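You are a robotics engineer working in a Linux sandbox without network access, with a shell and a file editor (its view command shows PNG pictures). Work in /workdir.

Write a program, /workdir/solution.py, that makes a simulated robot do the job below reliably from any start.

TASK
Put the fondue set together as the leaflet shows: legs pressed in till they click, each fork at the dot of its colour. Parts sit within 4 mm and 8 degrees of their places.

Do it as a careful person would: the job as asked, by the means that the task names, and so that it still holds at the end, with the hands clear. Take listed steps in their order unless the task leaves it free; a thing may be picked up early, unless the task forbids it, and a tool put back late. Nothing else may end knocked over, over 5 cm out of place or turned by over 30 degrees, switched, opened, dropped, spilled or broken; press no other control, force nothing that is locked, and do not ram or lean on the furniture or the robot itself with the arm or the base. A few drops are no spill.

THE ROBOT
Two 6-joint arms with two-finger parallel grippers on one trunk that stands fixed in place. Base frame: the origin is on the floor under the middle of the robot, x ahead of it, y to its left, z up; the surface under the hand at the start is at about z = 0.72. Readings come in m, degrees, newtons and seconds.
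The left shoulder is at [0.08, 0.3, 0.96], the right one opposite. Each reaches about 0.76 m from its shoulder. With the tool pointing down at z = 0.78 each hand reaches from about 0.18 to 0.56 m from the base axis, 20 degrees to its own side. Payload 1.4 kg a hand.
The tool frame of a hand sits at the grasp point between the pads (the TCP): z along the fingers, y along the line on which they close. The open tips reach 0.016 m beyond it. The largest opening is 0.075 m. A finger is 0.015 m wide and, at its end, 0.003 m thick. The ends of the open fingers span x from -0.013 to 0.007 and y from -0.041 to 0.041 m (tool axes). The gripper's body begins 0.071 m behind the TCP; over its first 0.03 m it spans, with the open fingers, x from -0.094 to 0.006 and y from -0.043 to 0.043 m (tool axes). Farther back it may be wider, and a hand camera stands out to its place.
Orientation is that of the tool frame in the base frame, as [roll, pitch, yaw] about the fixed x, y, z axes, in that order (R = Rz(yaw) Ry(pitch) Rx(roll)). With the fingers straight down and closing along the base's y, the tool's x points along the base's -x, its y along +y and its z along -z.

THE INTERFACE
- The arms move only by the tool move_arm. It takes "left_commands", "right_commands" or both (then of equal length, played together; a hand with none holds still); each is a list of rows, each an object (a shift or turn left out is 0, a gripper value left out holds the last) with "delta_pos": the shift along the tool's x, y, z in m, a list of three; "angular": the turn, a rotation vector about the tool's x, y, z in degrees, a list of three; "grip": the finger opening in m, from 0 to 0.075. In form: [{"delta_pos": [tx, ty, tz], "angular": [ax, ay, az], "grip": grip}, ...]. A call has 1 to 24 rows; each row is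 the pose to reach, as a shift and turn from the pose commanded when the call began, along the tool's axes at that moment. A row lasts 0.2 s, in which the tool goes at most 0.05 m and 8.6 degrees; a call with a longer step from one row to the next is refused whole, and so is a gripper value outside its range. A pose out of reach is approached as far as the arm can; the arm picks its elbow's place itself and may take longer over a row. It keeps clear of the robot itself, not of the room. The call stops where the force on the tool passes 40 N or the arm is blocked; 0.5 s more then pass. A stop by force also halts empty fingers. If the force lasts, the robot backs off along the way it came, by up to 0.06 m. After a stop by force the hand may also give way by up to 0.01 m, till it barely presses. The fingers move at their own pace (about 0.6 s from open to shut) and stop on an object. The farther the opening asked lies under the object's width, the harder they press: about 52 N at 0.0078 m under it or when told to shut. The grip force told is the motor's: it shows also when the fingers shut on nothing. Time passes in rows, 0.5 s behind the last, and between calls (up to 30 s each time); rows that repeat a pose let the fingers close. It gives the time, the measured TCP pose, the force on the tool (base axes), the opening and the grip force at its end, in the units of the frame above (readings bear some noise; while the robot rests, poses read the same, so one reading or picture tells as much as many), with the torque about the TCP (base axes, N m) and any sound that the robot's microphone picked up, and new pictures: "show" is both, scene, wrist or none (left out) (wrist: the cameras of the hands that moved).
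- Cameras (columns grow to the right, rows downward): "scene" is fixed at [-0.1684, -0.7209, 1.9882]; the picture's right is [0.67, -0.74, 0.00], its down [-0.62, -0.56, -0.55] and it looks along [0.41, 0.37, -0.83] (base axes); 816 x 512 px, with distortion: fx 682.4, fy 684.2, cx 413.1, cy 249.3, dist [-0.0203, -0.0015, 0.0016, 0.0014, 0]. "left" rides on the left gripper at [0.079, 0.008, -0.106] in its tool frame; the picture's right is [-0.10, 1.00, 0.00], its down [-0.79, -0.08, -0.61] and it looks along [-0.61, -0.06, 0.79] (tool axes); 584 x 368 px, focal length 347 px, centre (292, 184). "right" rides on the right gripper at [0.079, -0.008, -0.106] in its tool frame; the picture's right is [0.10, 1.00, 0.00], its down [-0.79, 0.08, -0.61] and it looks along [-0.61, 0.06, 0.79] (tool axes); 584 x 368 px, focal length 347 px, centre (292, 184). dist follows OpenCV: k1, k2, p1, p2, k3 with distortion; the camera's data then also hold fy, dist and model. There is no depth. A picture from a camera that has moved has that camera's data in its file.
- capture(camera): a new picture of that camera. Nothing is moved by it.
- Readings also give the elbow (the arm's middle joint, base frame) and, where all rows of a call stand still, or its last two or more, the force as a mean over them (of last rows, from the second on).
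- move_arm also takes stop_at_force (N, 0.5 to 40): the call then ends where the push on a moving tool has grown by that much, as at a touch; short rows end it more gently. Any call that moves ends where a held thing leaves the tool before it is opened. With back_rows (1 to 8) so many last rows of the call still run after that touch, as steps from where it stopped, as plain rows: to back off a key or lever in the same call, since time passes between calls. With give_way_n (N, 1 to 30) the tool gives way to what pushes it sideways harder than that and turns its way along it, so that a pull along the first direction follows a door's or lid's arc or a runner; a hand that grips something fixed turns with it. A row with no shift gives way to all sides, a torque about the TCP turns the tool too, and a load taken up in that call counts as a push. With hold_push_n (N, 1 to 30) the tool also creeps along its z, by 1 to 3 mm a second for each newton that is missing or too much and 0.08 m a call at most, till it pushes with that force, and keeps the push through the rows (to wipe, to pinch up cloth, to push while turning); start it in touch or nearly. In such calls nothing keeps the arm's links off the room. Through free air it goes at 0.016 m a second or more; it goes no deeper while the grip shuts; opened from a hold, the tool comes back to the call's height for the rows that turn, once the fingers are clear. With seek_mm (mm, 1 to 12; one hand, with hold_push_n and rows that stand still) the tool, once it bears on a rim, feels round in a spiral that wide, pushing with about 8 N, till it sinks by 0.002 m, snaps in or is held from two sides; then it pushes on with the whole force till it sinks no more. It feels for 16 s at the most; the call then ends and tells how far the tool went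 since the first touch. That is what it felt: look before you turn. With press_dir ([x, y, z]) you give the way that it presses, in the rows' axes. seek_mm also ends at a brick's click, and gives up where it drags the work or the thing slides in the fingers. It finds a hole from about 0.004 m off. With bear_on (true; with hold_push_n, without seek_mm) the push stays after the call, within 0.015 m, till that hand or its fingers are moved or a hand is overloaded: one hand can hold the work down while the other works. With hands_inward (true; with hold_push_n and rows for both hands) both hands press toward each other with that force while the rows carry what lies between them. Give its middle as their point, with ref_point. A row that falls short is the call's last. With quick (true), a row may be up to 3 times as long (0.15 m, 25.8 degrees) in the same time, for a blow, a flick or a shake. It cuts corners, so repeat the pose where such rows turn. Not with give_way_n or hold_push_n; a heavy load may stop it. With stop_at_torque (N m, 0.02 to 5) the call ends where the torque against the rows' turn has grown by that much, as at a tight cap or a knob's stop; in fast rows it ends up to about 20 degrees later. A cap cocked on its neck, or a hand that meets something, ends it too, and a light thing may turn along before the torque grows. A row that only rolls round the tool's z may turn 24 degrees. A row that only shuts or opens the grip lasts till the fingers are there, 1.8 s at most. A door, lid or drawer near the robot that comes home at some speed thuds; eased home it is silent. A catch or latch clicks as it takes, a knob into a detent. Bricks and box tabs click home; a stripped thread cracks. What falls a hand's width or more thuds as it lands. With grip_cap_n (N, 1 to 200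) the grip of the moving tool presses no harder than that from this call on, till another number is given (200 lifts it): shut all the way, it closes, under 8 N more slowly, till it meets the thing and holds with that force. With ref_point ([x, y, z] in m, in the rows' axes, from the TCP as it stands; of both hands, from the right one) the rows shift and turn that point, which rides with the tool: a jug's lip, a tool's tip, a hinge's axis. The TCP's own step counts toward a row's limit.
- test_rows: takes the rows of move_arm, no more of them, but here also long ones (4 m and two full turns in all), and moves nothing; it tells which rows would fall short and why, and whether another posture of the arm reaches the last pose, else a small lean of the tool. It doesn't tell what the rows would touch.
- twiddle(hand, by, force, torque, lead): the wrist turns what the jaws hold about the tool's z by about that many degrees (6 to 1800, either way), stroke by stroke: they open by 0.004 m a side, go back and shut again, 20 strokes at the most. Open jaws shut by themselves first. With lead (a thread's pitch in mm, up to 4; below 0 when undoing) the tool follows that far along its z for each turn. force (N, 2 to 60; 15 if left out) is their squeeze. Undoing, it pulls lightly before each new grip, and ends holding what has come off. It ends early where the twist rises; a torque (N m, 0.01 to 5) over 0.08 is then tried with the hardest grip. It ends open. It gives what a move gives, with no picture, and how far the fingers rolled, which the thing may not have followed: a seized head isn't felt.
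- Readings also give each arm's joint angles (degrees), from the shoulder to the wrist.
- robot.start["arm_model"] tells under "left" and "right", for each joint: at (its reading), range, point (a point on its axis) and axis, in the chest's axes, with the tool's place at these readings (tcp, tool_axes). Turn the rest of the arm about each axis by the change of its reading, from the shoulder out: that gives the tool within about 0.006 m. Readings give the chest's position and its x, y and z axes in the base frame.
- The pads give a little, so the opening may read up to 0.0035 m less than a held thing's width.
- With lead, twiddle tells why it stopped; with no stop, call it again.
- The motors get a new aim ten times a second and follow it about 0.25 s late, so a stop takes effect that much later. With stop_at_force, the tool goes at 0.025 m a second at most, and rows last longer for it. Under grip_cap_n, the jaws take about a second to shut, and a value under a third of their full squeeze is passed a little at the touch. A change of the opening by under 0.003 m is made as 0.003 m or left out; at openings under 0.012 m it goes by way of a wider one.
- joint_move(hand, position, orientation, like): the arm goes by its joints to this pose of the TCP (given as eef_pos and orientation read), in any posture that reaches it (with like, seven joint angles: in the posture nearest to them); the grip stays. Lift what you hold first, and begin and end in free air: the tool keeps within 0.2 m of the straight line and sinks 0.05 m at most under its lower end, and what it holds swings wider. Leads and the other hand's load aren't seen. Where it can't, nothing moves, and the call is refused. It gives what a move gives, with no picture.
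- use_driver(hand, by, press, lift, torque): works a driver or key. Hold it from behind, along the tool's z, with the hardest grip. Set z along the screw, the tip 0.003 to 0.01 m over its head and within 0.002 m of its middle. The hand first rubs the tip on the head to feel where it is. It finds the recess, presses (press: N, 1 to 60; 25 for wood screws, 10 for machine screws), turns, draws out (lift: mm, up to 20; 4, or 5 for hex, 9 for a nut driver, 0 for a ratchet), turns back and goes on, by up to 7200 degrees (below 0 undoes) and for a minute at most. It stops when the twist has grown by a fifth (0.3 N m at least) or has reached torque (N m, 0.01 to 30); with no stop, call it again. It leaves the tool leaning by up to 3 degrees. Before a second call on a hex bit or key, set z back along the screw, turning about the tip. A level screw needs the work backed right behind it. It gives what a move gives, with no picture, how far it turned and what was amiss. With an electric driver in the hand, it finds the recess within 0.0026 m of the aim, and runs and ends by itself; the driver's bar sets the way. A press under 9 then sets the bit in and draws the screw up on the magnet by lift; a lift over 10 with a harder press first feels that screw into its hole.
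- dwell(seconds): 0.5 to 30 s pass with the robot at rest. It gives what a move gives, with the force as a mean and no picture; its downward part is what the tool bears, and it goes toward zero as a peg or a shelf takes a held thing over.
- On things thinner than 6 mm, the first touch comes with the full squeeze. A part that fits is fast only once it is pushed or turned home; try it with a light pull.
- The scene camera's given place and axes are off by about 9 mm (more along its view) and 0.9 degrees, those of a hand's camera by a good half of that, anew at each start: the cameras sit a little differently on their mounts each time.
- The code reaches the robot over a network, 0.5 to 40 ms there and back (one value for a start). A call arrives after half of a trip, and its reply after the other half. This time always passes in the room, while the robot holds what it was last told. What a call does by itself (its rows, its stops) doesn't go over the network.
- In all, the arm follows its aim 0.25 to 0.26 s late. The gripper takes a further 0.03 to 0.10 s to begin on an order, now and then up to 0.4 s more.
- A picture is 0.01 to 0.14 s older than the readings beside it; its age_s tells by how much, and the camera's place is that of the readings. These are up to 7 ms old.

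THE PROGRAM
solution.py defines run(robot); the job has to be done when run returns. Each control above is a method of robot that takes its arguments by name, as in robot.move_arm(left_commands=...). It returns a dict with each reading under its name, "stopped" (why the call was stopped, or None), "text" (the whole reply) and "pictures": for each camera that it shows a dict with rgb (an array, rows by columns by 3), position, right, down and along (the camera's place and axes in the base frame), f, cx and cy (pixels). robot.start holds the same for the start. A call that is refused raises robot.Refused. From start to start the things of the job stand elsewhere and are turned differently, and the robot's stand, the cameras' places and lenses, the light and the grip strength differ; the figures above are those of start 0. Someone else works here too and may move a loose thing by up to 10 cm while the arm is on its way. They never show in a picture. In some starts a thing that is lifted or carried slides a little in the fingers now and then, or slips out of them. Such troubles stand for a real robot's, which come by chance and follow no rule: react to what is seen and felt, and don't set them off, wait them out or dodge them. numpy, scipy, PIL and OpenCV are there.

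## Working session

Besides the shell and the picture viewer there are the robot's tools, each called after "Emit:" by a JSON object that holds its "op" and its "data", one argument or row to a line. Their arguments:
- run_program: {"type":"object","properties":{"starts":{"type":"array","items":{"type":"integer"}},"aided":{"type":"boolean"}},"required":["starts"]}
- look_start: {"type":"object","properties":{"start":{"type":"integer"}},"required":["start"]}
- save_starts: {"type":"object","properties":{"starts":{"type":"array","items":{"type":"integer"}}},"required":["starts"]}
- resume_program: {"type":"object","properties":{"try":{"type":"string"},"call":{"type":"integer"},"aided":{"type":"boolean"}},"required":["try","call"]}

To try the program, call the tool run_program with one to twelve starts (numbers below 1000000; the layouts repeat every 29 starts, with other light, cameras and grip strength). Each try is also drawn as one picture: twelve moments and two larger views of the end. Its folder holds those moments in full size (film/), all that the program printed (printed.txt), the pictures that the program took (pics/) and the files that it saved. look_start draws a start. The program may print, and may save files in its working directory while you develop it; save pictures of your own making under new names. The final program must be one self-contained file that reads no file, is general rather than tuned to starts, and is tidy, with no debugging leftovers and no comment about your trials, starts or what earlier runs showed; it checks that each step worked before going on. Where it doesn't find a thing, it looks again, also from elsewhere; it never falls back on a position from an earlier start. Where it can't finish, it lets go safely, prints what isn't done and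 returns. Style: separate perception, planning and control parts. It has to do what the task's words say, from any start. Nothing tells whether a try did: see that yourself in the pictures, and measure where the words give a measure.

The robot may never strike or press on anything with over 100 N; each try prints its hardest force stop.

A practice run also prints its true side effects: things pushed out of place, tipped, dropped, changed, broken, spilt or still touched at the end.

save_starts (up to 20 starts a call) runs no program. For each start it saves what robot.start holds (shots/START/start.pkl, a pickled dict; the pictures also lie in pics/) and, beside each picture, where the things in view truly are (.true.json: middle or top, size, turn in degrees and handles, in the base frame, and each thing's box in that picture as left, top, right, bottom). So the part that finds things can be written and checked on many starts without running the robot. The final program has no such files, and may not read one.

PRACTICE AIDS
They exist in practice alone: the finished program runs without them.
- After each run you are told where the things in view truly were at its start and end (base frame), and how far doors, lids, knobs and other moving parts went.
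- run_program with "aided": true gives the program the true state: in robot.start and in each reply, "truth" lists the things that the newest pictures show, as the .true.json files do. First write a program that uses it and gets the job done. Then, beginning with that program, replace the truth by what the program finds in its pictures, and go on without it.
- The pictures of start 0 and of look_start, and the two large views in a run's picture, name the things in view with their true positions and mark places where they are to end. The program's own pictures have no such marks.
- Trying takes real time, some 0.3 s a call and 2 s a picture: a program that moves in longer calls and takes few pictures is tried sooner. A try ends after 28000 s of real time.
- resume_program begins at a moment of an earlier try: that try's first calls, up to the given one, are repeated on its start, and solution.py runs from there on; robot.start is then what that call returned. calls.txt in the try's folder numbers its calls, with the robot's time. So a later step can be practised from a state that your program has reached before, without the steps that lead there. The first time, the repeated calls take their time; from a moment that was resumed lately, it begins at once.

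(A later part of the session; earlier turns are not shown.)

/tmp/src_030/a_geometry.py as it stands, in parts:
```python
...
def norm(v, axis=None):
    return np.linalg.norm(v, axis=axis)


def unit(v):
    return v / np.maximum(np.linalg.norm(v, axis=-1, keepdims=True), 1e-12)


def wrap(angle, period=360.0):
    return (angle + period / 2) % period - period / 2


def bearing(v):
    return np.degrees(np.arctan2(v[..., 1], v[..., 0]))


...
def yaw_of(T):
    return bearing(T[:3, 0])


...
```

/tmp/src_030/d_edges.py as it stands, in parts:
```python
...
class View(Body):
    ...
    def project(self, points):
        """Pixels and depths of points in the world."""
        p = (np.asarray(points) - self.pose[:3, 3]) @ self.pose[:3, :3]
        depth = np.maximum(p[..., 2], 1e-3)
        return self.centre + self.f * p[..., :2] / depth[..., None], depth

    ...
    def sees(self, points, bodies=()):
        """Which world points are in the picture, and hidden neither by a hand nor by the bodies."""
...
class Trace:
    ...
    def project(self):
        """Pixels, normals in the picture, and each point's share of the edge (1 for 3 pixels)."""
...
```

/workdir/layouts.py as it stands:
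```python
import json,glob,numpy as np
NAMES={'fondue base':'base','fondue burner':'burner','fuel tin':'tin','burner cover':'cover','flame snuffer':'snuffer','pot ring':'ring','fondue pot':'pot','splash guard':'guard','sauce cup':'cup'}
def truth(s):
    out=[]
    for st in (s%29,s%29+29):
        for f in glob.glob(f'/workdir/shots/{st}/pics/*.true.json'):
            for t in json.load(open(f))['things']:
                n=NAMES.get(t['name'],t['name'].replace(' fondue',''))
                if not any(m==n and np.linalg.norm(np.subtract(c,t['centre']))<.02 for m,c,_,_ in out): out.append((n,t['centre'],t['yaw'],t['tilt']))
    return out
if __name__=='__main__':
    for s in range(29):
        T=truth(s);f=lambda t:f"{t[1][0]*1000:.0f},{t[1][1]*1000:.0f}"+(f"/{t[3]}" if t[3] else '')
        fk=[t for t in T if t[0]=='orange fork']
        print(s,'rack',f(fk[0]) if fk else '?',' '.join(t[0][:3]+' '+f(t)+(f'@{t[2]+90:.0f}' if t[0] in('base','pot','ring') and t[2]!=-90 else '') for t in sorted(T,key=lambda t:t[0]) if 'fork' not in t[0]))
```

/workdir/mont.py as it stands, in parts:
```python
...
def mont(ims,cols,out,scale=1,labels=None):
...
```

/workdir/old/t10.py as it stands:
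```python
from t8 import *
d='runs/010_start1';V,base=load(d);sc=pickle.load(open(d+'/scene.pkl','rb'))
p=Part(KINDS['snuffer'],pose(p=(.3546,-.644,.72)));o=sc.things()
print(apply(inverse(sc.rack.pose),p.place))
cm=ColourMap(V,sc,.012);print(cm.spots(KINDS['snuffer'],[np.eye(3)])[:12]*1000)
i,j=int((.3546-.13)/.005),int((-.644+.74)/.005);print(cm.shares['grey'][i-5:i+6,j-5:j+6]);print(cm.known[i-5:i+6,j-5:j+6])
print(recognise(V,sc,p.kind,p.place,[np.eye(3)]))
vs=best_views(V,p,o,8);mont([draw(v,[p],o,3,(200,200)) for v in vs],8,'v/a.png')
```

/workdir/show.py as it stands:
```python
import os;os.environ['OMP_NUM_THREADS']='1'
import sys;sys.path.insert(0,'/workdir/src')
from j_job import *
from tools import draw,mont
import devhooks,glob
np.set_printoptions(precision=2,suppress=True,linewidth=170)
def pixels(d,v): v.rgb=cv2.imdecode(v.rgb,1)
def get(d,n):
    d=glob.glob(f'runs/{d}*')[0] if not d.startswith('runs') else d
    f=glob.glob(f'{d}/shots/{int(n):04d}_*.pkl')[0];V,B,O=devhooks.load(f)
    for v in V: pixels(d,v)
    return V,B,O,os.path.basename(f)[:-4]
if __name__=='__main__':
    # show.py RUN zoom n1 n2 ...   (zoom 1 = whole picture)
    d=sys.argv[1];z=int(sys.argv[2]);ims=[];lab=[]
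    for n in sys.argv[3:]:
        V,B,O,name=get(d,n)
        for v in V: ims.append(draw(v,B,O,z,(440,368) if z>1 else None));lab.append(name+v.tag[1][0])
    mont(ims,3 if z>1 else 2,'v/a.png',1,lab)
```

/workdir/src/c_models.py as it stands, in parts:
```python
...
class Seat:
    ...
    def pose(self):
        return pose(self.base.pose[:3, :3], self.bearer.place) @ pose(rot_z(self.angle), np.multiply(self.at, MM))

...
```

```bash
cd /workdir; for r in runs/02[2-9]* runs/03*; do [ -f $r/log.txt ] || continue; n=$(grep -c '==== fork' $r/log.txt); [ $n -gt 0 ] || continue; echo -n "$r: left's last: "; awk '/==== fork/{exit} /==== [a-z]* left/{l=$3" "$NF} END{printf "%s | ",l}' $r/log.txt; awk '/==== fork/{f=1} /==== ring/{f=0} f' $r/log.txt | grep -E 'pecked|PLACED' | awk '/pecked/{n++} /PLACED/{printf "%d ",n;n=0} END{print "last",n}'; done; cat src/g_control.py
```

```text
runs/022_start38: left's last: cup 73.00 | 1 1 1 1 11 2 last 0
runs/022_start46: left's last: cup 73.00 | 1 1 1 1 2 3 last 0
runs/022_start54: left's last: cup 73.00 | 1 1 1 1 1 1 last 0
runs/023_start58: left's last: cup 73.00 | 1 3 1 2 1 7 last 0
runs/023_start75: left's last: cup 73.00 | 2 1 1 1 2 2 last 0
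runs/024_start81: left's last: cup 73.00 | last 3
runs/024_start86: left's last: cup 73.00 | last 1
runs/026_start110: left's last: cup 26.00 | 1 6 1 1 1 1 last 0
runs/026_start111: left's last: cup 73.00 | 1 1 5 1 1 1 2 last 0
runs/030_start117: left's last: cup 73.00 | 1 1 1 1 15 10 last 0
runs/030_start118: left's last: cup 73.00 | 1 1 1 15 1 3 last 0
runs/030_start135: left's last: cup 73.00 | 1 1 1 1 3 1 last 0
runs/030_start140: left's last: cup 73.00 | 1 1 last 0
runs/030_start144: left's last: cup 73.00 | 1 1 last 0
runs/031_start124: left's last: cup 73.00 | 1 1 1 1 1 1 last 0
runs/031_start132: left's last: cup 28.66 | 1 5 4 1 5 last 14
runs/031_start137: left's last: cup 73.00 | 5 1 2 1 1 1 last 0
runs/031_start142: left's last: cup 73.00 | 1 1 1 1 1 1 last 0
from f_planning import *

# =============================================================================
# Control: moving the arms by what their readings tell
# =============================================================================


class Trouble(Exception):
    """A step went wrong; the job looks at how things stand and tries again."""


class Lost(Trouble):
    """A thing is not where it was thought to be."""

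    def __init__(self, thing, why):
        super().__init__(why)
        self.thing = thing


class Misheld(Trouble):
    """The held part has to be put down and gripped anew."""


class NoWay(Trouble):
    """No clear way leads to where an arm is to go."""


class Bumped(Trouble):
    """An arm has met something that it did not expect."""


class Link:
    """The robot and the last thing that it told."""

    def __init__(self, robot):
        self.robot, self.reply = robot, robot.start
        self.clicks = 0           # how many clicks have been heard

    def move(self, control, **arguments):
        """Moves an arm by one of the robot's controls. Returns why it stopped short, or None."""
        try:
            self.reply = getattr(self.robot, control)(**arguments)
        except self.robot.Refused as refusal:
            raise Trouble(f"a move was refused: {refusal}") from refusal
        self.clicks += bool(re.search("heard.*(snap|click)", self.reply["text"]))
        return self.reply["stopped"] or ("out of reach" if "out of reach" in self.reply["text"] else None)


class Arm:
    """One arm. Its methods take true poses of the tool and turn them into commands."""

    BACKLASH = np.array([0.04, 0.16, 0.08, 0.22, 0.25, 0.25])     # degrees by which friction holds each joint back

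    def __init__(self, link, side):
        self.link, self.side = link, side
        self.calibration = Calibration(side)
        self.bias = np.zeros(6)           # what the last picture showed the calibration to be off by here
        self.command = self.reading
        self.aim = self.joints            # where the command holds the joints, but for the scatter of each move
        self.drag = np.zeros(6)           # how far friction now holds them back
        self.own = Room([KEEP_OUT], -np.inf)
        self.wood = np.zeros(3)           # the tint that the table has for this hand's camera
        self.claims = []                  # poses to which the tool is about to go, for the other arm to leave free
        self.barred = []                  # poses on the way to which it has met something
        self.part = self.held = None      # what the fingers hold, and its pose in the tool's frame
        self.width = 0.0                  # its width between the pads

    def told(self, name):
        return self.link.reply[f"{self.side}_{name}"]

    @property
    def reading(self):
        return pose(Rotation.from_euler("xyz", self.told("orientation"), degrees=True).as_matrix(), self.told("eef_pos"))

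    @property
    def joints(self):
        return solve(self.side, self.reading)[0]

    @property
    def tool(self):
        return self.truth_for(self.reading)

    @property
    def gap(self):
        return self.told("finger_gap")

    @property
    def force(self):
        return np.array(self.told("force"))

    @property
    def mount(self):
        return self.calibration.mount

    def body(self, margin=0.0):
        return arm_body(self.side, self.reading, self.tool, self.gap, margin)

    def space(self):
        """The bodies that the other arm has to keep clear of."""
        return [self.body(0.015), *(arm_body(self.side, self.reading_for(T), T, self.gap, 0.01) for T in self.claims)]

    def truth_for(self, reading):
        return nudged(self.calibration.truth(reading), self.bias)

    def reading_for(self, tool):
        return self.calibration.reading(nudged(tool, -self.bias))

    def reaches(self, tool, gap=0.05):
        reading = self.reading_for(tool)
        return solve(self.side, reading)[1] > SLACK and (
            reading[0, 3] > 0.33 or self.own.clearance(self.side, reading[None], gap)[0] > 0.002)

    @property
    def grasp(self):
        """The Grip that the fingers have on what they hold."""
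        return Grip(inverse(self.held), self.width, 0.0)

    def hold(self, part):
        """Notes that a part, or none, rides with the tool from now on."""
        self.part, self.held = part, part and inverse(self.tool) @ part.pose

    def set_bias(self, bias, carry=True):
        self.bias = bias
        if self.part and carry:
            self.part.pose = self.tool @ self.held

    def command_for(self, q):
        """The command that would hold the joints at these angles if they had no friction."""
        return nudged(self.command, step_between(*forward(self.side, [self.aim + self.drag, q])[0]))

    def expect(self, commands):
        """Works out where these commands will leave the joints, and their friction."""
        free = forward(self.side, self.aim + self.drag)[0]
        path = [nudged(free, step_between(self.command, command)) for command in commands]
        for q in solve(self.side, np.array(path))[0]:
            self.drag = np.clip(q - self.aim, -self.BACKLASH, self.BACKLASH)
            self.aim = q - self.drag

    def play(self, commands, grip=None, **options):
        """Sends commanded poses, one a row. Returns why the arm stopped short, or None."""
        stopped = None
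        self.expect(commands)
        for first in range(0, len(commands), 24):
            steps = inverse(self.command) @ np.array(commands[first:first + 24])
            rows = [{"delta_pos": step[:3, 3].tolist(), "angular": turn_of(step[:3, :3]).tolist()} for step in steps]
            if grip is not None:
                rows = [dict(row, grip=float(np.clip(grip, 0, OPEN))) for row in rows]
            stopped = self.link.move("move_arm", **{f"{self.side}_commands": rows}, **options)
            self.command = self.reading if stopped else pose(commands[first:first + 24][-1][:3, :3], self.reading[:3, 3])
            if stopped:
                break
        if self.told("joint angles")[3] < STRAIGHT:
            self.bend_elbow()
        surprise = apart(forward(self.side, self.aim)[0], self.reading)[0]
        self.aim += (self.joints - self.aim) * (1.0 if stopped or options else np.clip(surprise / 0.004, 0.35, 1))
        self.set_bias(self.bias)
        if self.part and ("left the tool" in (stopped or "") or self.gap < max(0.3 * self.width, self.width - 0.005)):
            part = self.part
            self.hold(None)
            raise Lost(part, f"the {part.name} slipped out of the fingers")
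        return stopped

    def bend_elbow(self):
        """Rows cannot bring back an elbow that has gone through its full stretch, but a move by the joints can."""
        goal = shifted(self.reading, unit(SHOULDER[self.side] - self.reading[:3, 3]) * 0.006 + UP * 0.008)
        log('ELBOW', self.told("joint angles"))  # dev
        self.link.move("joint_move", hand=self.side, position=goal[:3, 3].tolist(),
                       orientation=Rotation.from_matrix(goal[:3, :3]).as_euler("xyz", degrees=True).tolist(),
                       like=np.insert(solve(self.side, goal)[0], 2, 0).tolist())
        log('ELBOW now', self.told("joint angles"), (self.reading - goal)[:3, 3] / MM)  # dev
        self.command = pose(goal[:3, :3], self.reading[:3, 3])

    def slide(self, tool, pace=0.012, onward=None):
        """Moves straight to a pose nearby, so many metres a row, allowing for the joints' friction.

        With onward, the friction is then taken up for a move in that direction, which will so keep its line.
        """
        q = solve(self.side, self.reading_for(tool))[0]
        goal = self.command_for(q + np.where(np.abs(q - self.aim) > 0.04, self.BACKLASH * np.sign(q - self.aim), self.drag))
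        shares = eased(max(apart(self.command, goal)[0] / pace, np.abs(q - self.aim).max() / 3))
        commands = [between(self.command, goal, share) for share in shares]
        if onward is not None:
            ahead = solve(self.side, self.reading_for(shifted(tool, onward * 0.006)))[0] - q
            commands += [goal, self.command_for(q + np.clip(ahead, -self.BACKLASH, self.BACKLASH))]
        return self.play(commands)

    def miss(self, tool, levers=np.zeros((1, 3))):
        """How far some points that ride with the tool are from where this pose puts them; height counts less."""
        return norm((apply(tool, levers) - apply(self.tool, levers)) * (1, 1, 0.4), axis=1).max()

    def settle(self, tool, tolerance, levers=np.zeros((1, 3)), tries=3, onward=None):
        """Corrects the command till the miss is small. Returns False if the hand seems to have met something."""
        force = self.force
        for n in range(tries):
            before = self.miss(tool, levers)
            if before < tolerance and (n or onward is None):
                break
            stopped = self.slide(tool, onward=onward)
            if stopped or norm(self.force - force) > 14 or self.miss(tool, levers) > max(0.006, 0.8 * before):
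                log('MET', stopped, self.force - force, before / MM, self.miss(tool, levers) / MM)  # dev
                return False
        return True

    def follow(self, tool):
        """Moves straight to a pose, getting back on the line after each stretch."""
        start = self.tool
        count = 1 + int(apart(start, tool)[0] / 0.03)
        for n in range(count):
            stopped = self.slide(between(start, tool, (n + 1) / count))
            if stopped:
                raise Trouble(f"the {self.side} hand was stopped: {stopped}")

    def press(self, force, rows, path=(), direction=-UP, **options):
        """Creeps down till the tool pushes with this force, then keeps that push along a path of the tool."""
        steps = [self.command @ inverse(self.reading_for(path[0])) @ self.reading_for(tool) for tool in path]
        return self.play([self.command] * rows + steps, hold_push_n=force, press_dir=(direction @ self.tool[:3, :3]).tolist(), **options)

    def drag_along(self, way):
        """Slides what the fingers pinch over the table. It is borne up lightly meanwhile, or it would wedge."""
        start, asked = self.tool[:3, 3], np.zeros(3)
        for _ in range(3 + int(norm(way) / 0.025)):
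            left = (start + way - self.tool[:3, 3]) * (1, 1, 0)
            if norm(left) < 0.005 or norm(asked + left - way) > 0.05:
                break
            step = unit(left) * min(norm(left), 0.025)
            sink = UP * max(self.tool[2, 3] - start[2] - 0.002, 0)
            stopped = self.press(1, 0, [shifted(self.tool, (step - sink) * share) for share in np.linspace(0, 1, 9)], UP)
            log('drag', (self.tool[:3, 3] - start) / MM, self.force, stopped)  # dev
            if stopped:
                return
            asked += step
        self.slide(shifted(self.tool, (self.tool[:3, 3] - start - asked) * (0.7, 0.7, -1)))     # takes the strain off

    def swing(self, q, pace):
        """Moves by the joints to these angles, so many metres a row. Returns why it stopped short, or None."""
        start = solve(self.side, self.command)[0]
        path = forward(self.side, np.linspace(start, q, 25))[0]
        rows = max(max(distance / pace, angle / (pace * 190)) for distance, angle in map(apart, path, path[1:])) * 24
        shares = eased(max(rows, np.abs(q - start).max() / 8))[:, None]
        return self.play(list(forward(self.side, start + (q - start) * shares)[0]))

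    def travel(self, corners, pace=0.035):
        """Moves by the joints through these corners. If it meets something, it goes back to the last one."""
        for last, corner in zip(corners, corners[1:]):
            stopped = self.swing(corner, pace)
            if stopped:
                self.barred.append(self.truth_for(forward(self.side, corners[-1])[0]))
                self.swing(last, pace / 2)
                raise Bumped(f"the {self.side} arm stopped on its way: {stopped}")

    def grip(self, gap):
        self.play([self.command], gap)


def eased(rows):
    """Shares of a way, one a row, for a move that takes so many rows at full speed and starts and ends gently."""
    count = int(np.ceil(rows + (2.0 if rows > 1 else 0.0 if rows > 0 else 1.0)))
    speeds = np.minimum(np.minimum(np.arange(count), np.arange(count)[::-1]) + 1, 3)
    return np.cumsum(speeds) / speeds.sum()
```

```bash
cd /workdir; cat > t17.py <<'E'
from show import *
# strips along the fork's axis: RUN n...
def strip(v,f,z0=-122,z1=10,w=14,k=5):
    ax=f.pose[:3,2];side=unit(np.cross(ax,f.place-v.place))
    zs=np.arange(z1,z0,-1/k);xs=np.arange(-w,w,1/k)
    P=f.place+(zs[:,None,None]*ax+xs[None,:,None]*side)*MM
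    im=cv2.remap(v.rgb,v.project(P)[0].astype(np.float32),None,cv2.INTER_CUBIC)
    im=(255*np.clip(im[...,::-1]/np.percentile(im,97),0,1)**.7).astype(np.uint8)
    for z in range(0,len(zs),10*k): im[z:z+2,w*k]=(255,0,255)
    return np.ascontiguousarray(im)
if __name__=='__main__':
    ims=[];lab=[]
    for a in sys.argv[1:]:
        d,n=a.split(':')
        V,B,O,name=get(d,n)
        for v in V[1:]:
            ims.append(strip(v,B[0]));lab.append(f'{n} {wrap(bearing(B[0].place-v.place)-yaw_of(B[0].pose)):.0f}')
    mont(ims,12,'v/a.png',1,lab)
E
for r in 031_start137 031_start124 031_start142; do awk '/==== fork/{f=1} /==== ring/{f=0} f' runs/$r/log.txt | awk -v r=$r '/measure 3/{m=substr($1,2,length($1)-2)} /settled/{printf "%s:%s ",r,m}'; echo; done
```

```text
031_start137:492 031_start137:518 031_start137:540 031_start137:548 031_start137:570 031_start137:627 031_start137:698 031_start137:712 031_start137:783 031_start137:853 031_start137:914 
031_start124:590 031_start124:658 031_start124:719 031_start124:777 031_start124:837 031_start124:944 
031_start142:547 031_start142:605 031_start142:667 031_start142:735 031_start142:797 031_start142:856 
```

```bash
cd /workdir; python3 t17.py 031_start137:492 031_start137:518 031_start137:627 031_start137:783 031_start124:590 031_start124:658 031_start124:777 031_start124:944 031_start142:547 031_start142:667 031_start142:797 031_start142:856
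```

```text
(no output)
```

View /workdir/v/a.png

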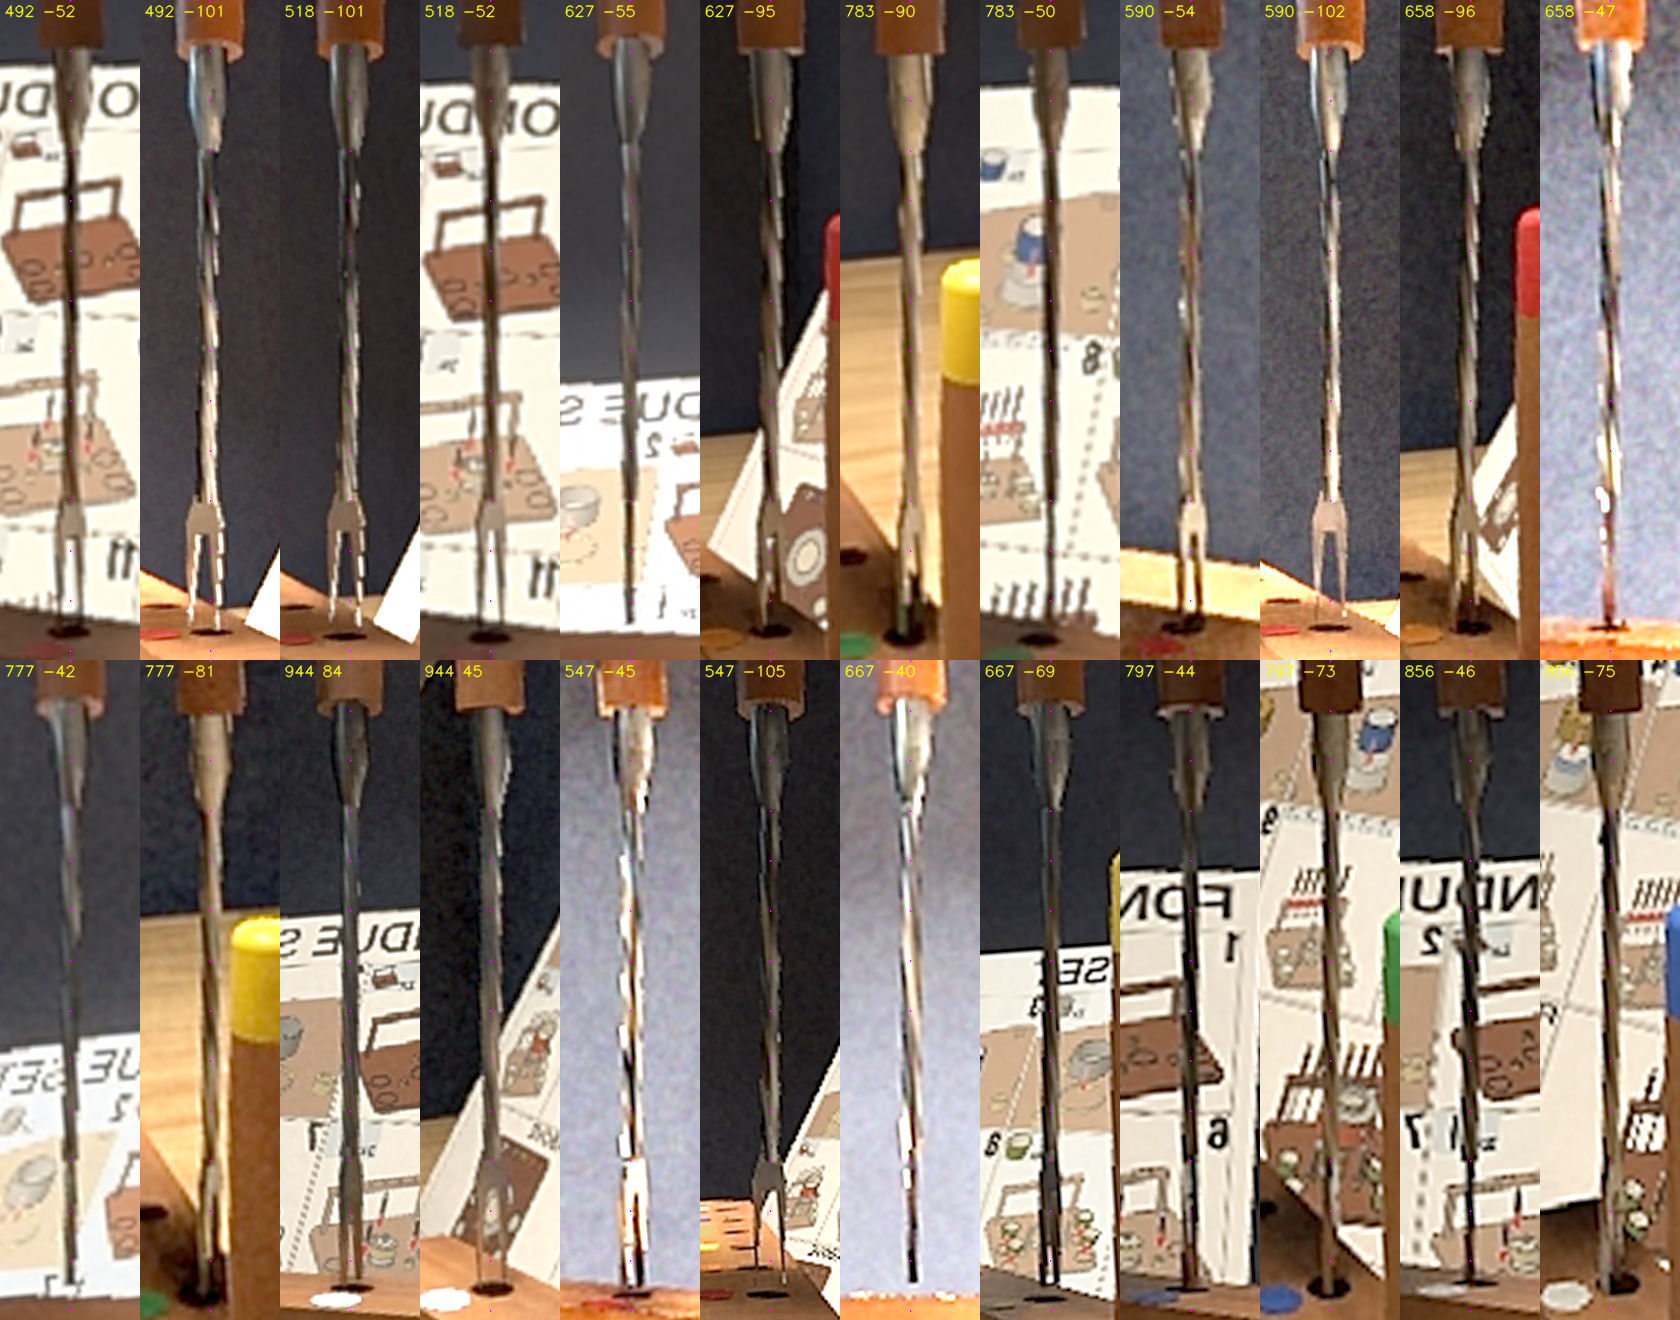

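```bash
cd /workdir; tail -32 runs/031_start130/log.txt | cut -c1-170; ls runs/031_start130/shots | tail -5; ls runs/031_start130/*.pkl; cat ck.py
```

```text
[278] measure 2 0.64 slid [-0.1,0.0,-0.0] [0.0,-0.6,-0.0] bias [-0.9,-2.3,-0.2] gap 10.90
[278] hover [-0.3,-1.0,18.0] tilt 0.59 yaw -0.25
[282] settled [-1.0,0.2,16.7] tilt 0.12 [0.3,0.6,-0.1]
[283] pecked [0.0,-0.1,0.5] tilt 0.29 [-2.2,1.2,8.4]
[285] clicked 26 True [1.6,-0.4,-4.3] tilt 2.99 [-6.7,5.1,23.0] ['heard: snap']
[290] CHECKPOINT placed cpu 98 t 438
[290] ==== leg left 0.04 from [582.3,311.8,729.0] lean 20.00 grip [-4.4,0.0,61.5] open 31.40
[295] inspect leg 0.76 moved [-1.1,-1.4,0.3] tilt 0.21 bias [0.0,0.0,0.0]
[299] inspect leg 0.70 moved [-0.8,0.9,0.6] tilt 0.19 bias [0.0,0.0,0.0]
[301] at grip [-0.4,0.1,-0.5] [-3.5,0.3,1.0]
[302] gap 10.90 11.40 60.20 [2.7,-0.2,0.7]
[305] Trouble the leg slipped out of the fingers
[306] CHECKPOINT trouble cpu 99 t 461
[306]   finding 0.00 [507.2,135.3,797.0] 1.60
[306]   finding 0.00 [580.4,311.3,729.8] 0.19
[306]   finding 0.00 [383.2,-51.3,746.6] 0.00
[306]   finding 0.00 [383.3,-169.4,746.6] 0.00
[306]   finding 0.00 None None
[316]   finding 0.00 [519.2,126.3,792.0] 1.60
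[316]   finding 0.00 [588.3,300.1,723.7] 1.40
[316]   finding 0.00 [372.1,-61.9,740.1] 2.45
[316]   finding 0.00 [383.3,-169.4,746.6] 0.00
[316]   finding 0.52 [564.4,-109.8,751.3] 89.58
[316]   finding 0.00 None None
[316] FOUND leg 0.52 [564.4,-109.8,751.3] 89.58
[316] Trouble there is no way to take the leg
[317] CHECKPOINT trouble cpu 130 t 514
[317] Trouble there is no way to take the leg
[318] CHECKPOINT trouble cpu 139 t 525
[318] Trouble there is no way to take the leg
[319] CHECKPOINT trouble cpu 150 t 536
[319] Trouble there is no way to take the leg
0278_measure.pkl
0295_inspect.pkl
0299_inspect.pkl
0306_search.pkl
0316_search.pkl
runs/031_start130/ck_143.pkl
runs/031_start130/ck_182.pkl
runs/031_start130/ck_220.pkl
runs/031_start130/ck_254.pkl
runs/031_start130/ck_290.pkl
runs/031_start130/ck_306.pkl
runs/031_start130/ck_317.pkl
runs/031_start130/ck_318.pkl
runs/031_start130/ck_319.pkl
runs/031_start130/ck_48.pkl
from show import *
class R: count=0
def job(d,n):
    j=devhooks.load(glob.glob(f'runs/{d}*/ck_{n}.pkl')[0],R())[0];return j
def gaps(j,a,tool=None):
    r=j.room(a);t=a.tool if tool is None else tool
    out=[(round(Room([b],-9).clearance(a.side,t[None],a.gap)[0]*1000),b.name) for b in r.bodies];return [o for o in out if o[0]<25]
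```

```bash
cd /workdir; cat src/a_geometry.py | sed -n 1,321p | grep -n -E '^def |^class |^    def ' ; sed -n '/^FINGER_PROFILE/,$p' src/b_arm.py | head -90
```

```text
24:def turn(vector):
29:def turn_of(R):
34:def _rotation(angle, i, j):
42:def rot_x(angle):
46:def rot_y(angle):
50:def rot_z(angle):
54:def pose(R=np.eye(3), p=(0, 0, 0)):
60:def inverse(T):
64:def apply(T, points):
69:def shifted(T, shift):
73:def raised(T, height):
77:def nudged(T, step):
82:def step_between(A, B):
87:def between(A, B, share):
91:def apart(A, B):
97:def norm(v, axis=None):
101:def unit(v):
105:def wrap(angle, period=360.0):
109:def bearing(v):
113:def heading(angle):
117:def yaw_of(T):
121:def tilt_of(T):
125:def align(a, b):
134:def lattice(reach, step, axes=np.eye(3)):
141:class Body:
144:    def __init__(self, shape, T, name=""):
147:    def at(self, T):
151:    def place(self):
155:    def middle(self):
159:    def skin(self):
163:class Shape:
169:    def __init__(self):
174:    def _edge(self, points, tangents, length):
180:    def circle(self, z, r, at=(0, 0), frame=np.eye(4), arc=(0, 360)):
188:    def line(self, *corners, frame=np.eye(4)):
196:    def tube(self, z, r, hole=0, at=(0, 0), frame=np.eye(4), edges="TtBw"):
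208:    def block(self, corners, frame=np.eye(4)):
214:    def box(self, x, y, z, frame=np.eye(4), edges=True):
222:    def joined(self, shape, frame):
234:    def skin(self):
248:    def bounds(self):
252:    def radius(self):
256:    def outline(self, eye):
274:    def hides(self, eye, points, grow=-0.3 * MM):
302:    def distance(self, points):
FINGER_PROFILE = np.array([(5.5, 15.6), (-5, 15.6), (-18, 2), (-35, -18), (-52, -31), (-75, -42), (-96, -46),
                           (-96, -66), (9, -66), (7, -13)], float)       # x and z in the tool's frame, mm


def _finger_points():
    """Points on one finger whose pad lies at y = 0."""
    rim = [np.linspace(a, b, 1 + int(norm(b - a) / (4 if max(a[1], b[1]) > 0 else 8)), endpoint=False)
           for a, b in zip(FINGER_PROFILE, np.roll(FINGER_PROFILE, -1, 0))]
    face = [(x, z) for x in range(-1, -90, -8) for z in (9, 2, -6, -14, -24, -34, -46)
            if cv2.pointPolygonTest(FINGER_PROFILE.astype(np.float32), (x, z), True) > 3]
    x, z = np.vstack([*rim, face]).T
    thickness = np.interp(z, (-66, -54, -13, 15.6), (25, 22, 6.5, 2.6))
    return np.vstack([np.c_[x, 0 * x, z], np.c_[x, thickness, z]]) * MM


def _hand_balls():
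    """Centres and radii of the balls that cover a hand without its fingers."""
    slide = [(x, y, -70, 15) for x in np.linspace(-84, -3, 6) for y in np.linspace(-32, 32, 5)]
    motor = [(-45, 0, z, 32) for z in range(-95, -200, -20)]
    stick = [(x, 0, -122, 10) for x in range(-10, 80, 10)]
    camera = [(*(np.array([79.2, 0, -106]) + rot_y(-38) @ corner), 5)
              for corner in product((-7.5, 0, 7.5), (-16, -5, 5, 16), (-18, -4))]
    return np.array([*slide, *motor, *stick, *camera]) * MM


FINGER_POINTS, HAND_BALLS = _finger_points(), _hand_balls()


def hand_balls(gap):
    """Rows of x, y, z and radius that cover a hand with this opening, in the tool's frame."""
    finger = np.c_[FINGER_POINTS + (0, gap / 2, 0), np.zeros(len(FINGER_POINTS))]
    return np.vstack([finger, finger * (1, -1, 1, 1), HAND_BALLS])


def arm_balls(side, q):
    """For each row of joint angles, the balls that cover the arm from the elbow to the wrist's motor."""
    _, (_, elbow, knuckle, wrist), axes = forward(side, q)
    centres = [elbow + (knuckle - elbow) * share for share in np.linspace(0, 1, 7)]
    centres += [(knuckle + wrist) / 2, wrist + axes[..., 0] * 0.05, wrist + axes[..., 0] * 0.075]
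    centres = np.stack(centres, -2)
    return np.concatenate([centres, np.full(centres.shape[:-1] + (1,), 0.038)], -1)


def trunk(margin):
    """The robot's shoulder plate, mast and shoulders, grown by so many mm."""
    shape = Shape().box((-100, 161 + margin), (-433 - margin, 433 + margin), (790 - margin, 851 + margin), edges=False)
    for at, top, radius in (((-40, 0), 2000, 33), ((60, 300), 1003, 63), ((60, -300), 1003, 63)):
        shape.tube((830, top + margin), radius + margin, at=at, edges="")
    return Body(shape, np.eye(4), "trunk")


TRUNK, KEEP_OUT = trunk(0), trunk(7)      # the robot refuses to take a hand, by its readings, into the latter


def arm_body(side, reading, tool, gap, margin=0.0):
    """The whole arm as one body, for the other arm to keep clear of and as a screen to its camera."""
    shape = hand_solid(gap, whole=True)
    _, places, axes = forward(side, solve(side, reading)[0])
    ends = apply(inverse(reading), [*places, places[-1] + axes[:, 0] * 0.095])
    for a, b in zip(ends, ends[1:]):
        shape.tube((-25, norm(b - a) / MM + 10), 40 + margin / MM, frame=pose(align(UP, b - a), a), edges="")
    if margin:
        shape.box((-96 - margin / MM, 100 + margin / MM), np.array([-1, 1]) * (gap / 2 + 0.025 + margin) / MM,
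                  (-135, -60), edges=False)
    return Body(shape, tool, side + " arm")


class Calibration:
    """Learns, from pictures of a known body, where one hand truly is for each reading."""

    SCATTER = np.r_[[0.8 * MM] * 3, np.radians([0.15] * 3)]    # what the model cannot explain
    OFFSETS = np.array([0.5, 0.35, 0.25, 3.0, 1.5, 2.8])       # how far the joints' zeros may be off
    SAG = np.array([0, -1.2, 0, -4.9, -7.9, 0])                # degrees that a joint gives for a metre of lever
    FOOTING = np.array([[2.25, 0, 0, 4.12, -0.66, 0.08], [-6.97, 0, 0, 0.1, 3.02, -0.57],
                        [-0.79, 0, 0, -0.48, -0.1, 0.15]])     # mm that the readings' origin moves with each zero

    def __init__(self, side):
        self.side = side
        self.mount = CAMERA_MOUNT[side]
        self.weights = np.eye(self.basis(forward(side, [0, 0, 90, 60, 90, 0])[0]).shape[1])[0]
        self.sightings = []

    def basis(self, T):
        """Pose errors: first the usual one, then those from joint zeros, sag, footing, links and the camera's seat."""
        q = solve(self.side, T)[0]
        s, R, shoulder = SIGN[self.side], T[:3, :3], SHOULDER[self.side]
        _, places, wrist = forward(self.side, q)
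        axes = np.array([s * UP, wrist[:, 1], wrist[:, 1], wrist[:, 1], -s * wrist[:, 0], s * R[:, 2]])
        origins = np.array([shoulder, *places, places[-1]])
```

```bash
cd /workdir; python3 show.py 031_start130 1 316; ls runs/031_start130/film; tail -5 runs/031_start130/raw.txt | cut -c1-300; grep -n -A3 '^\[305\]\|^305 ' runs/031_start130/raw.txt | cut -c1-400 | head
```

```text
00_0s.png
01_33s.png
02_53s.png
03_77s.png
04_127s.png
05_165s.png
06_195s.png
07_243s.png
08_307s.png
09_386s.png
10_456s.png
11_549s.png
315 move_arm {} [('l', 9)] None | t: 493.2 ; left_eef_pos: [0.4402, 0.1508, 0.8743] ; left_force: [-2.1, 1.7, -0.9] ; left_finger_gap: 0.0 ; left_grip_force: 46.2 ; right_eef_pos: [0.3233, -0.4544, 1.0271] ; right_force: [1.1, -0.3, 0.8] ; right_finger_gap: 0.0282 ; right_grip_force: 0.0
317 dwell {'seconds': 0.5} [] None | t: 513.9 ; left_eef_pos: [0.4405, 0.1505, 0.8741] ; left_force: [-1.4, 0.3, 0.2] ; left_mean force: [-1.21, 0.41, 0.32] ; left_finger_gap: 0.0 ; left_grip_force: 46.4 ; right_eef_pos: [0.323, -0.4544, 1.0271] ; right_force: [0.6, -1.1, -0.5] ; right_mean force: [
318 dwell {'seconds': 0.5} [] None | t: 524.9 ; left_eef_pos: [0.4405, 0.1505, 0.874] ; left_force: [0.7, -0.5, -0.1] ; left_mean force: [-0.79, 0.11, 0.07] ; left_finger_gap: 0.0 ; left_grip_force: 46.2 ; right_eef_pos: [0.3228, -0.4544, 1.027] ; right_force: [1.6, 0.3, -0.5] ; right_mean force: [0
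319 dwell {'seconds': 0.5} [] None | t: 536.2 ; left_eef_pos: [0.4404, 0.1505, 0.8738] ; left_force: [0.3, -0.3, 0.6] ; left_mean force: [-0.45, 0.13, 0.35] ; left_finger_gap: 0.0 ; left_grip_force: 46.1 ; right_eef_pos: [0.3228, -0.4544, 1.0271] ; right_force: [0.2, -0.2, -0.2] ; right_mean force: 
320 move_arm {} [('l', 14)] None | t: 549.1 ; left_eef_pos: [0.324, 0.4454, 1.0272] ; left_force: [1.9, 0.8, 0.4] ; left_finger_gap: 0.0 ; left_grip_force: 46.3 ; right_eef_pos: [0.3227, -0.4544, 1.0271] ; right_force: [0.4, -0.3, 0.0] ; right_finger_gap: 0.0282 ; right_grip_force: 0.0
213:305 move_arm {} [('l', 19)] stopped in row 9 (left hand): the held thing left the tool; the commanded pose is now the measured one | t: 460.0 ; left_eef_pos: [0.5055, 0.1361, 0.8544] ; left_force: [1.0, 0.0, 0.4] ; left_finger_gap: 0.0 ; left_grip_force: 45.4 ; right_eef_pos: [0.322, -0.4517, 1.0305] ; right_force: [0.3, -0.1, -1.1] ; right_finger_gap: 0.0282 ; right_grip_force: 0.0 ; stopped 
214-306 dwell {'seconds': 0.5} [] None | t: 461.1 ; left_eef_pos: [0.5054, 0.1361, 0.8545] ; left_force: [-0.2, 0.0, -0.2] ; left_mean force: [0.08, -0.26, 0.41] ; left_finger_gap: 0.0 ; left_grip_force: 46.2 ; right_eef_pos: [0.3221, -0.4515, 1.0304] ; right_force: [0.4, 0.4, 0.2] ; right_mean force: [0.05, 0.0, 0.1] ; right_finger_gap: 0.0282 ; right_grip_force: 0.0
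215-307 move_arm {} [('l', 16)] None | t: 474.7 ; left_eef_pos: [0.3229, 0.444, 1.0274] ; left_force: [1.2, -0.2, -0.7] ; left_finger_gap: 0.0 ; left_grip_force: 45.9 ; right_eef_pos: [0.3221, -0.4516, 1.0304] ; right_force: [0.4, -0.6, -0.4] ; right_finger_gap: 0.0282 ; right_grip_force: 0.0
216-308 move_arm {} [('r', 24)] None | t: 480.2 ; left_eef_pos: [0.3224, 0.4446, 1.0277] ; left_force: [0.7, -0.1, -0.3] ; left_finger_gap: 0.0 ; left_grip_force: 46.1 ; right_eef_pos: [0.4319, 0.0804, 0.8651] ; right_force: [-4.0, -3.3, -0.8] ; right_finger_gap: 0.0282 ; right_grip_force: 0.1
```

View /workdir/v/a.png

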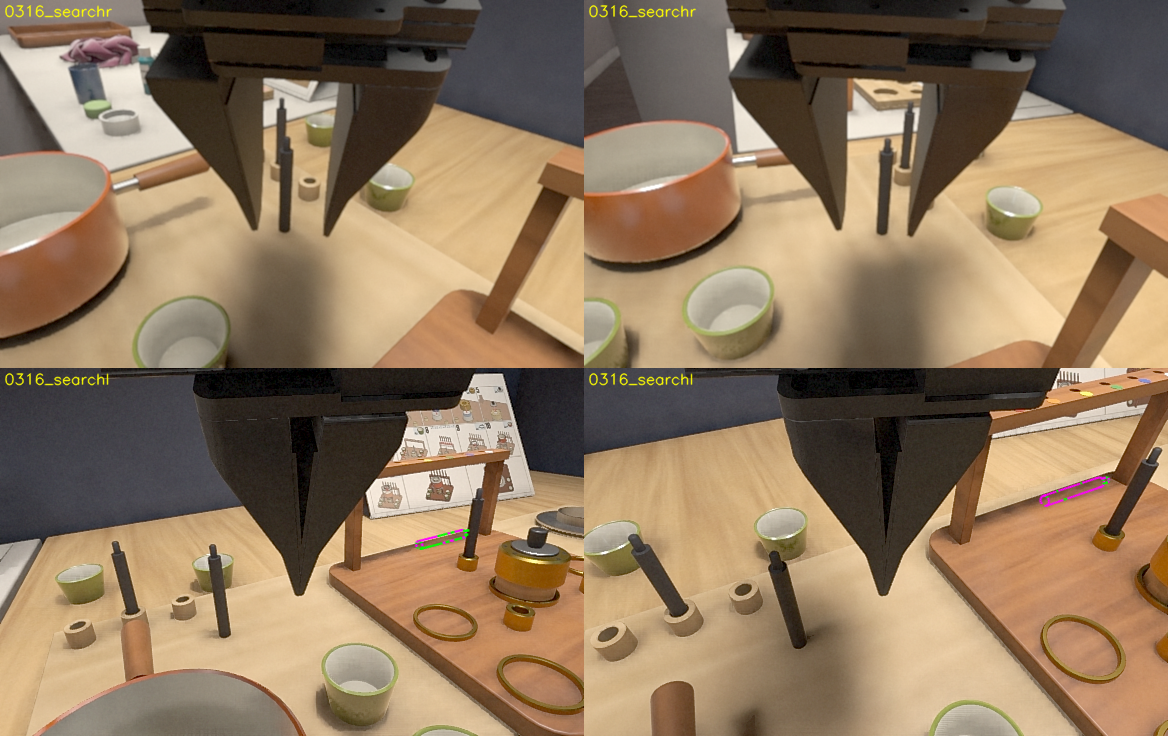

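```bash
cd /workdir; tail -5 runs/031_start119/log.txt | cut -c1-200; ls runs/031_start119/shots; cat > t18.py <<'E'
from show import *
d=sys.argv[1];V,B,O,name=get(d,sys.argv[2]);p=np.array(eval(sys.argv[3]))
ims=[];lab=[]
for v in V:
    if v.sees(p[None],B)[0]:
        c=v.project(p)[0];w=45;x0,y0=int(c[0]-w),int(c[1]-w);im=cv2.copyMakeBorder(v.rgb,100,100,100,100,0)[y0+100:y0+100+2*w,x0+100:x0+100+2*w]
        im=cv2.resize((255*(im[::-1,::-1,::-1]/255.)**.65).astype(np.uint8),None,fx=3,fy=3,interpolation=cv2.INTER_CUBIC)
        ims.append(im);lab.append(f'{v.tag} d{norm(v.place-p)*1000:.0f}')
mont(ims,5,'v/a.png',1,lab)
E
python3 t18.py 031_start119 $(ls runs/031_start119/shots | tail -1 | cut -c1-4) '(0.243,-0.205,0.737)'; cat sim.py; cat t10.py
```

```text
[48] fixture [(0.59, 395, -542), (0.58, 395, -542), (0.58, 395, -542), (0.47, 434, -543), (0.47, 361, -544), (0.46, 362, -544)]
[48] fixture [(0.67, 583, 261)]
[48] fixture [(0.89, 706, -380), (0.43, 719, -417), (0.37, 709, -350)]
0071_survey.pkl
import os;os.environ['OMP_NUM_THREADS']='1'
import sys,time;sys.path.insert(0,'/workdir/src')
from j_job import *
from layouts import truth
np.set_printoptions(precision=3,suppress=True,linewidth=170)
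class Rob:
    def __init__(s):
        s.start={}
        for side in SIDES:
            out=-30*SIGN[side];T=pose(attitude(out,20),SHOULDER[side]+heading(out)*.3+UP*.07)
            s.start.update({side+'_eef_pos':T[:3,3],side+'_orientation':Rotation.from_matrix(T[:3,:3]).as_euler('xyz',degrees=True),side+'_finger_gap':.075})
def world(s):
    j=Job(Rob());sc=j.scene;T=truth(s)
    o=[t for t in T if t[0]=='orange fork'][0][1];sc.rack=Body(RACK_SHAPE,pose(p=(o[0]+.09,o[1]-.003,MAT)),'rack')
    for n,c,yaw,tilt in T:
        if n=='base': sc.base=Body(BASE,pose(rot_z(yaw+90),(c[0],c[1],MAT)),'base')
        elif 'fork' not in n:
            k=KINDS[n];R=rot_z(yaw-90 if n=='pot' else yaw+90)
            if tilt: R=rot_y(tilt if c[0]>.4 else -tilt)@R
            m=k.shape.bounds.mean(0) if n!='ring' else [0,0,.006]
            sc.parts.append(Part(k,pose(R,np.array(c)-R@m)))
    for x,y in ((.45,.2),(.55,.2)):
        if len(sc.named('cup'))<4: sc.parts.append(Part(KINDS['cup'],pose(p=(x,y,MAT))))
    if not sc.named('snuffer'): sc.parts.append(Part(KINDS['snuffer'],pose(p=(.28,-.27,MAT))))
    H=sc.rack.pose@pose(p=HOLDERS_AT);sc.holders=[Body(HOLDER,H@T,'holder') for T in HOLDERS_IN_ROW]
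    sc.parts+=[Part(KINDS['leg'],h.pose) for h in sc.holders]+[Part(KINDS['fork'],sc.rack.pose@T) for T in FORKS_IN_RACK]
    sc.leaflet=Body(LEAFLET,sc.rack.pose@pose(p=(.32,.16,TABLE-MAT)),'leaflet')
    return j
def simulate(j):
    sc=j.scene;out=[]
    def fetch(part,plan):
        tr=plan()
        if not tr: raise Trouble('no way '+part.name)
        j.arms[tr.side].part=part;j.last=tr;return tr
    def set_down(arm,places): out.append(f'park {arm.part.name} {j.last.cost:.1f}/{j.last.grip.cost:.1f} w{j.last.grip.width*1000:.0f} l{180-tilt_of(j.last.take.tool):.0f} {(places[0][:2,3]*1000).round()}');arm.part.pose=places[0];arm.part=None
    def deliver(arm,seat):
        if j.last.cost>2.2 or j.last.grip.width==.005: out.append(f'{arm.part.name} {j.last.cost:.1f}/{j.last.grip.cost:.1f} w{j.last.grip.width*1000:.0f} l{180-tilt_of(j.last.take.tool):.0f}')
        arm.part.pose,arm.part.seat=seat.pose,seat;arm.part=None
    def drag(arm,hold,way): out.append(f'haul {(way[:2]*1000).round()} by {(hold[:3,3]*1000).round()} {180-tilt_of(hold):.0f}');sc.move_base(shifted(sc.base.pose,way))
    def colours(seats):
        for seat,k in zip(seats,[2,4,1,5,0,3]): seat.wants=sc.named('fork')[k]
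    j.fetch,j.set_down,j.deliver,j.drag_base,j.read_colours,j.check,j.relocate_base=fetch,set_down,deliver,drag,colours,lambda:setattr(j,'is_checked',True),lambda:0
    import j_job;j_job.log=lambda *a:0
    try:
        for _ in range(90):
            if not j.step(): break
        else: out.append('LOOP')
    except Trouble as e: out.append(f'FAIL {e}')
    return ' | '.join(out)+f' {(j.dragged*1000).round()}'
if __name__=='__main__':
  for s in map(int,sys.argv[1:]):
    t=time.time();r=simulate(world(s));print(s,f'{time.time()-t:.0f}s',r,flush=True)
from show import *
from layouts import truth
import time
for f in sys.argv[1:]:
    d=f.split('/')[1];n=os.path.basename(f)[:4]
    try: V,B,O,_=get(d,n)
    except Exception as e: print(d,e);continue
    sc=Scene();sc.base=[b for b in B if b.name=='base'][0];t=time.time()
    import e_perception;L=[];e_perception.log=lambda *a:L.append(a[1])
    find_fixtures(V,sc);o=[x for x in truth(int(d.split('start')[1])) if x[0]=='orange fork'][0][1]
    alt=[x for x in L[0] if abs(x[1]-L[0][0][1])>20]
    print(d,'err',((sc.rack.place[:2]-(o[0]+.09,o[1]))/MM).round() if sc.rack else None,L[0][0][0],'vs',alt[:1],'holders',L[1][:2],'leaf',L[2][:1] if len(L)>2 else None,round(time.time()-t),flush=True)
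```

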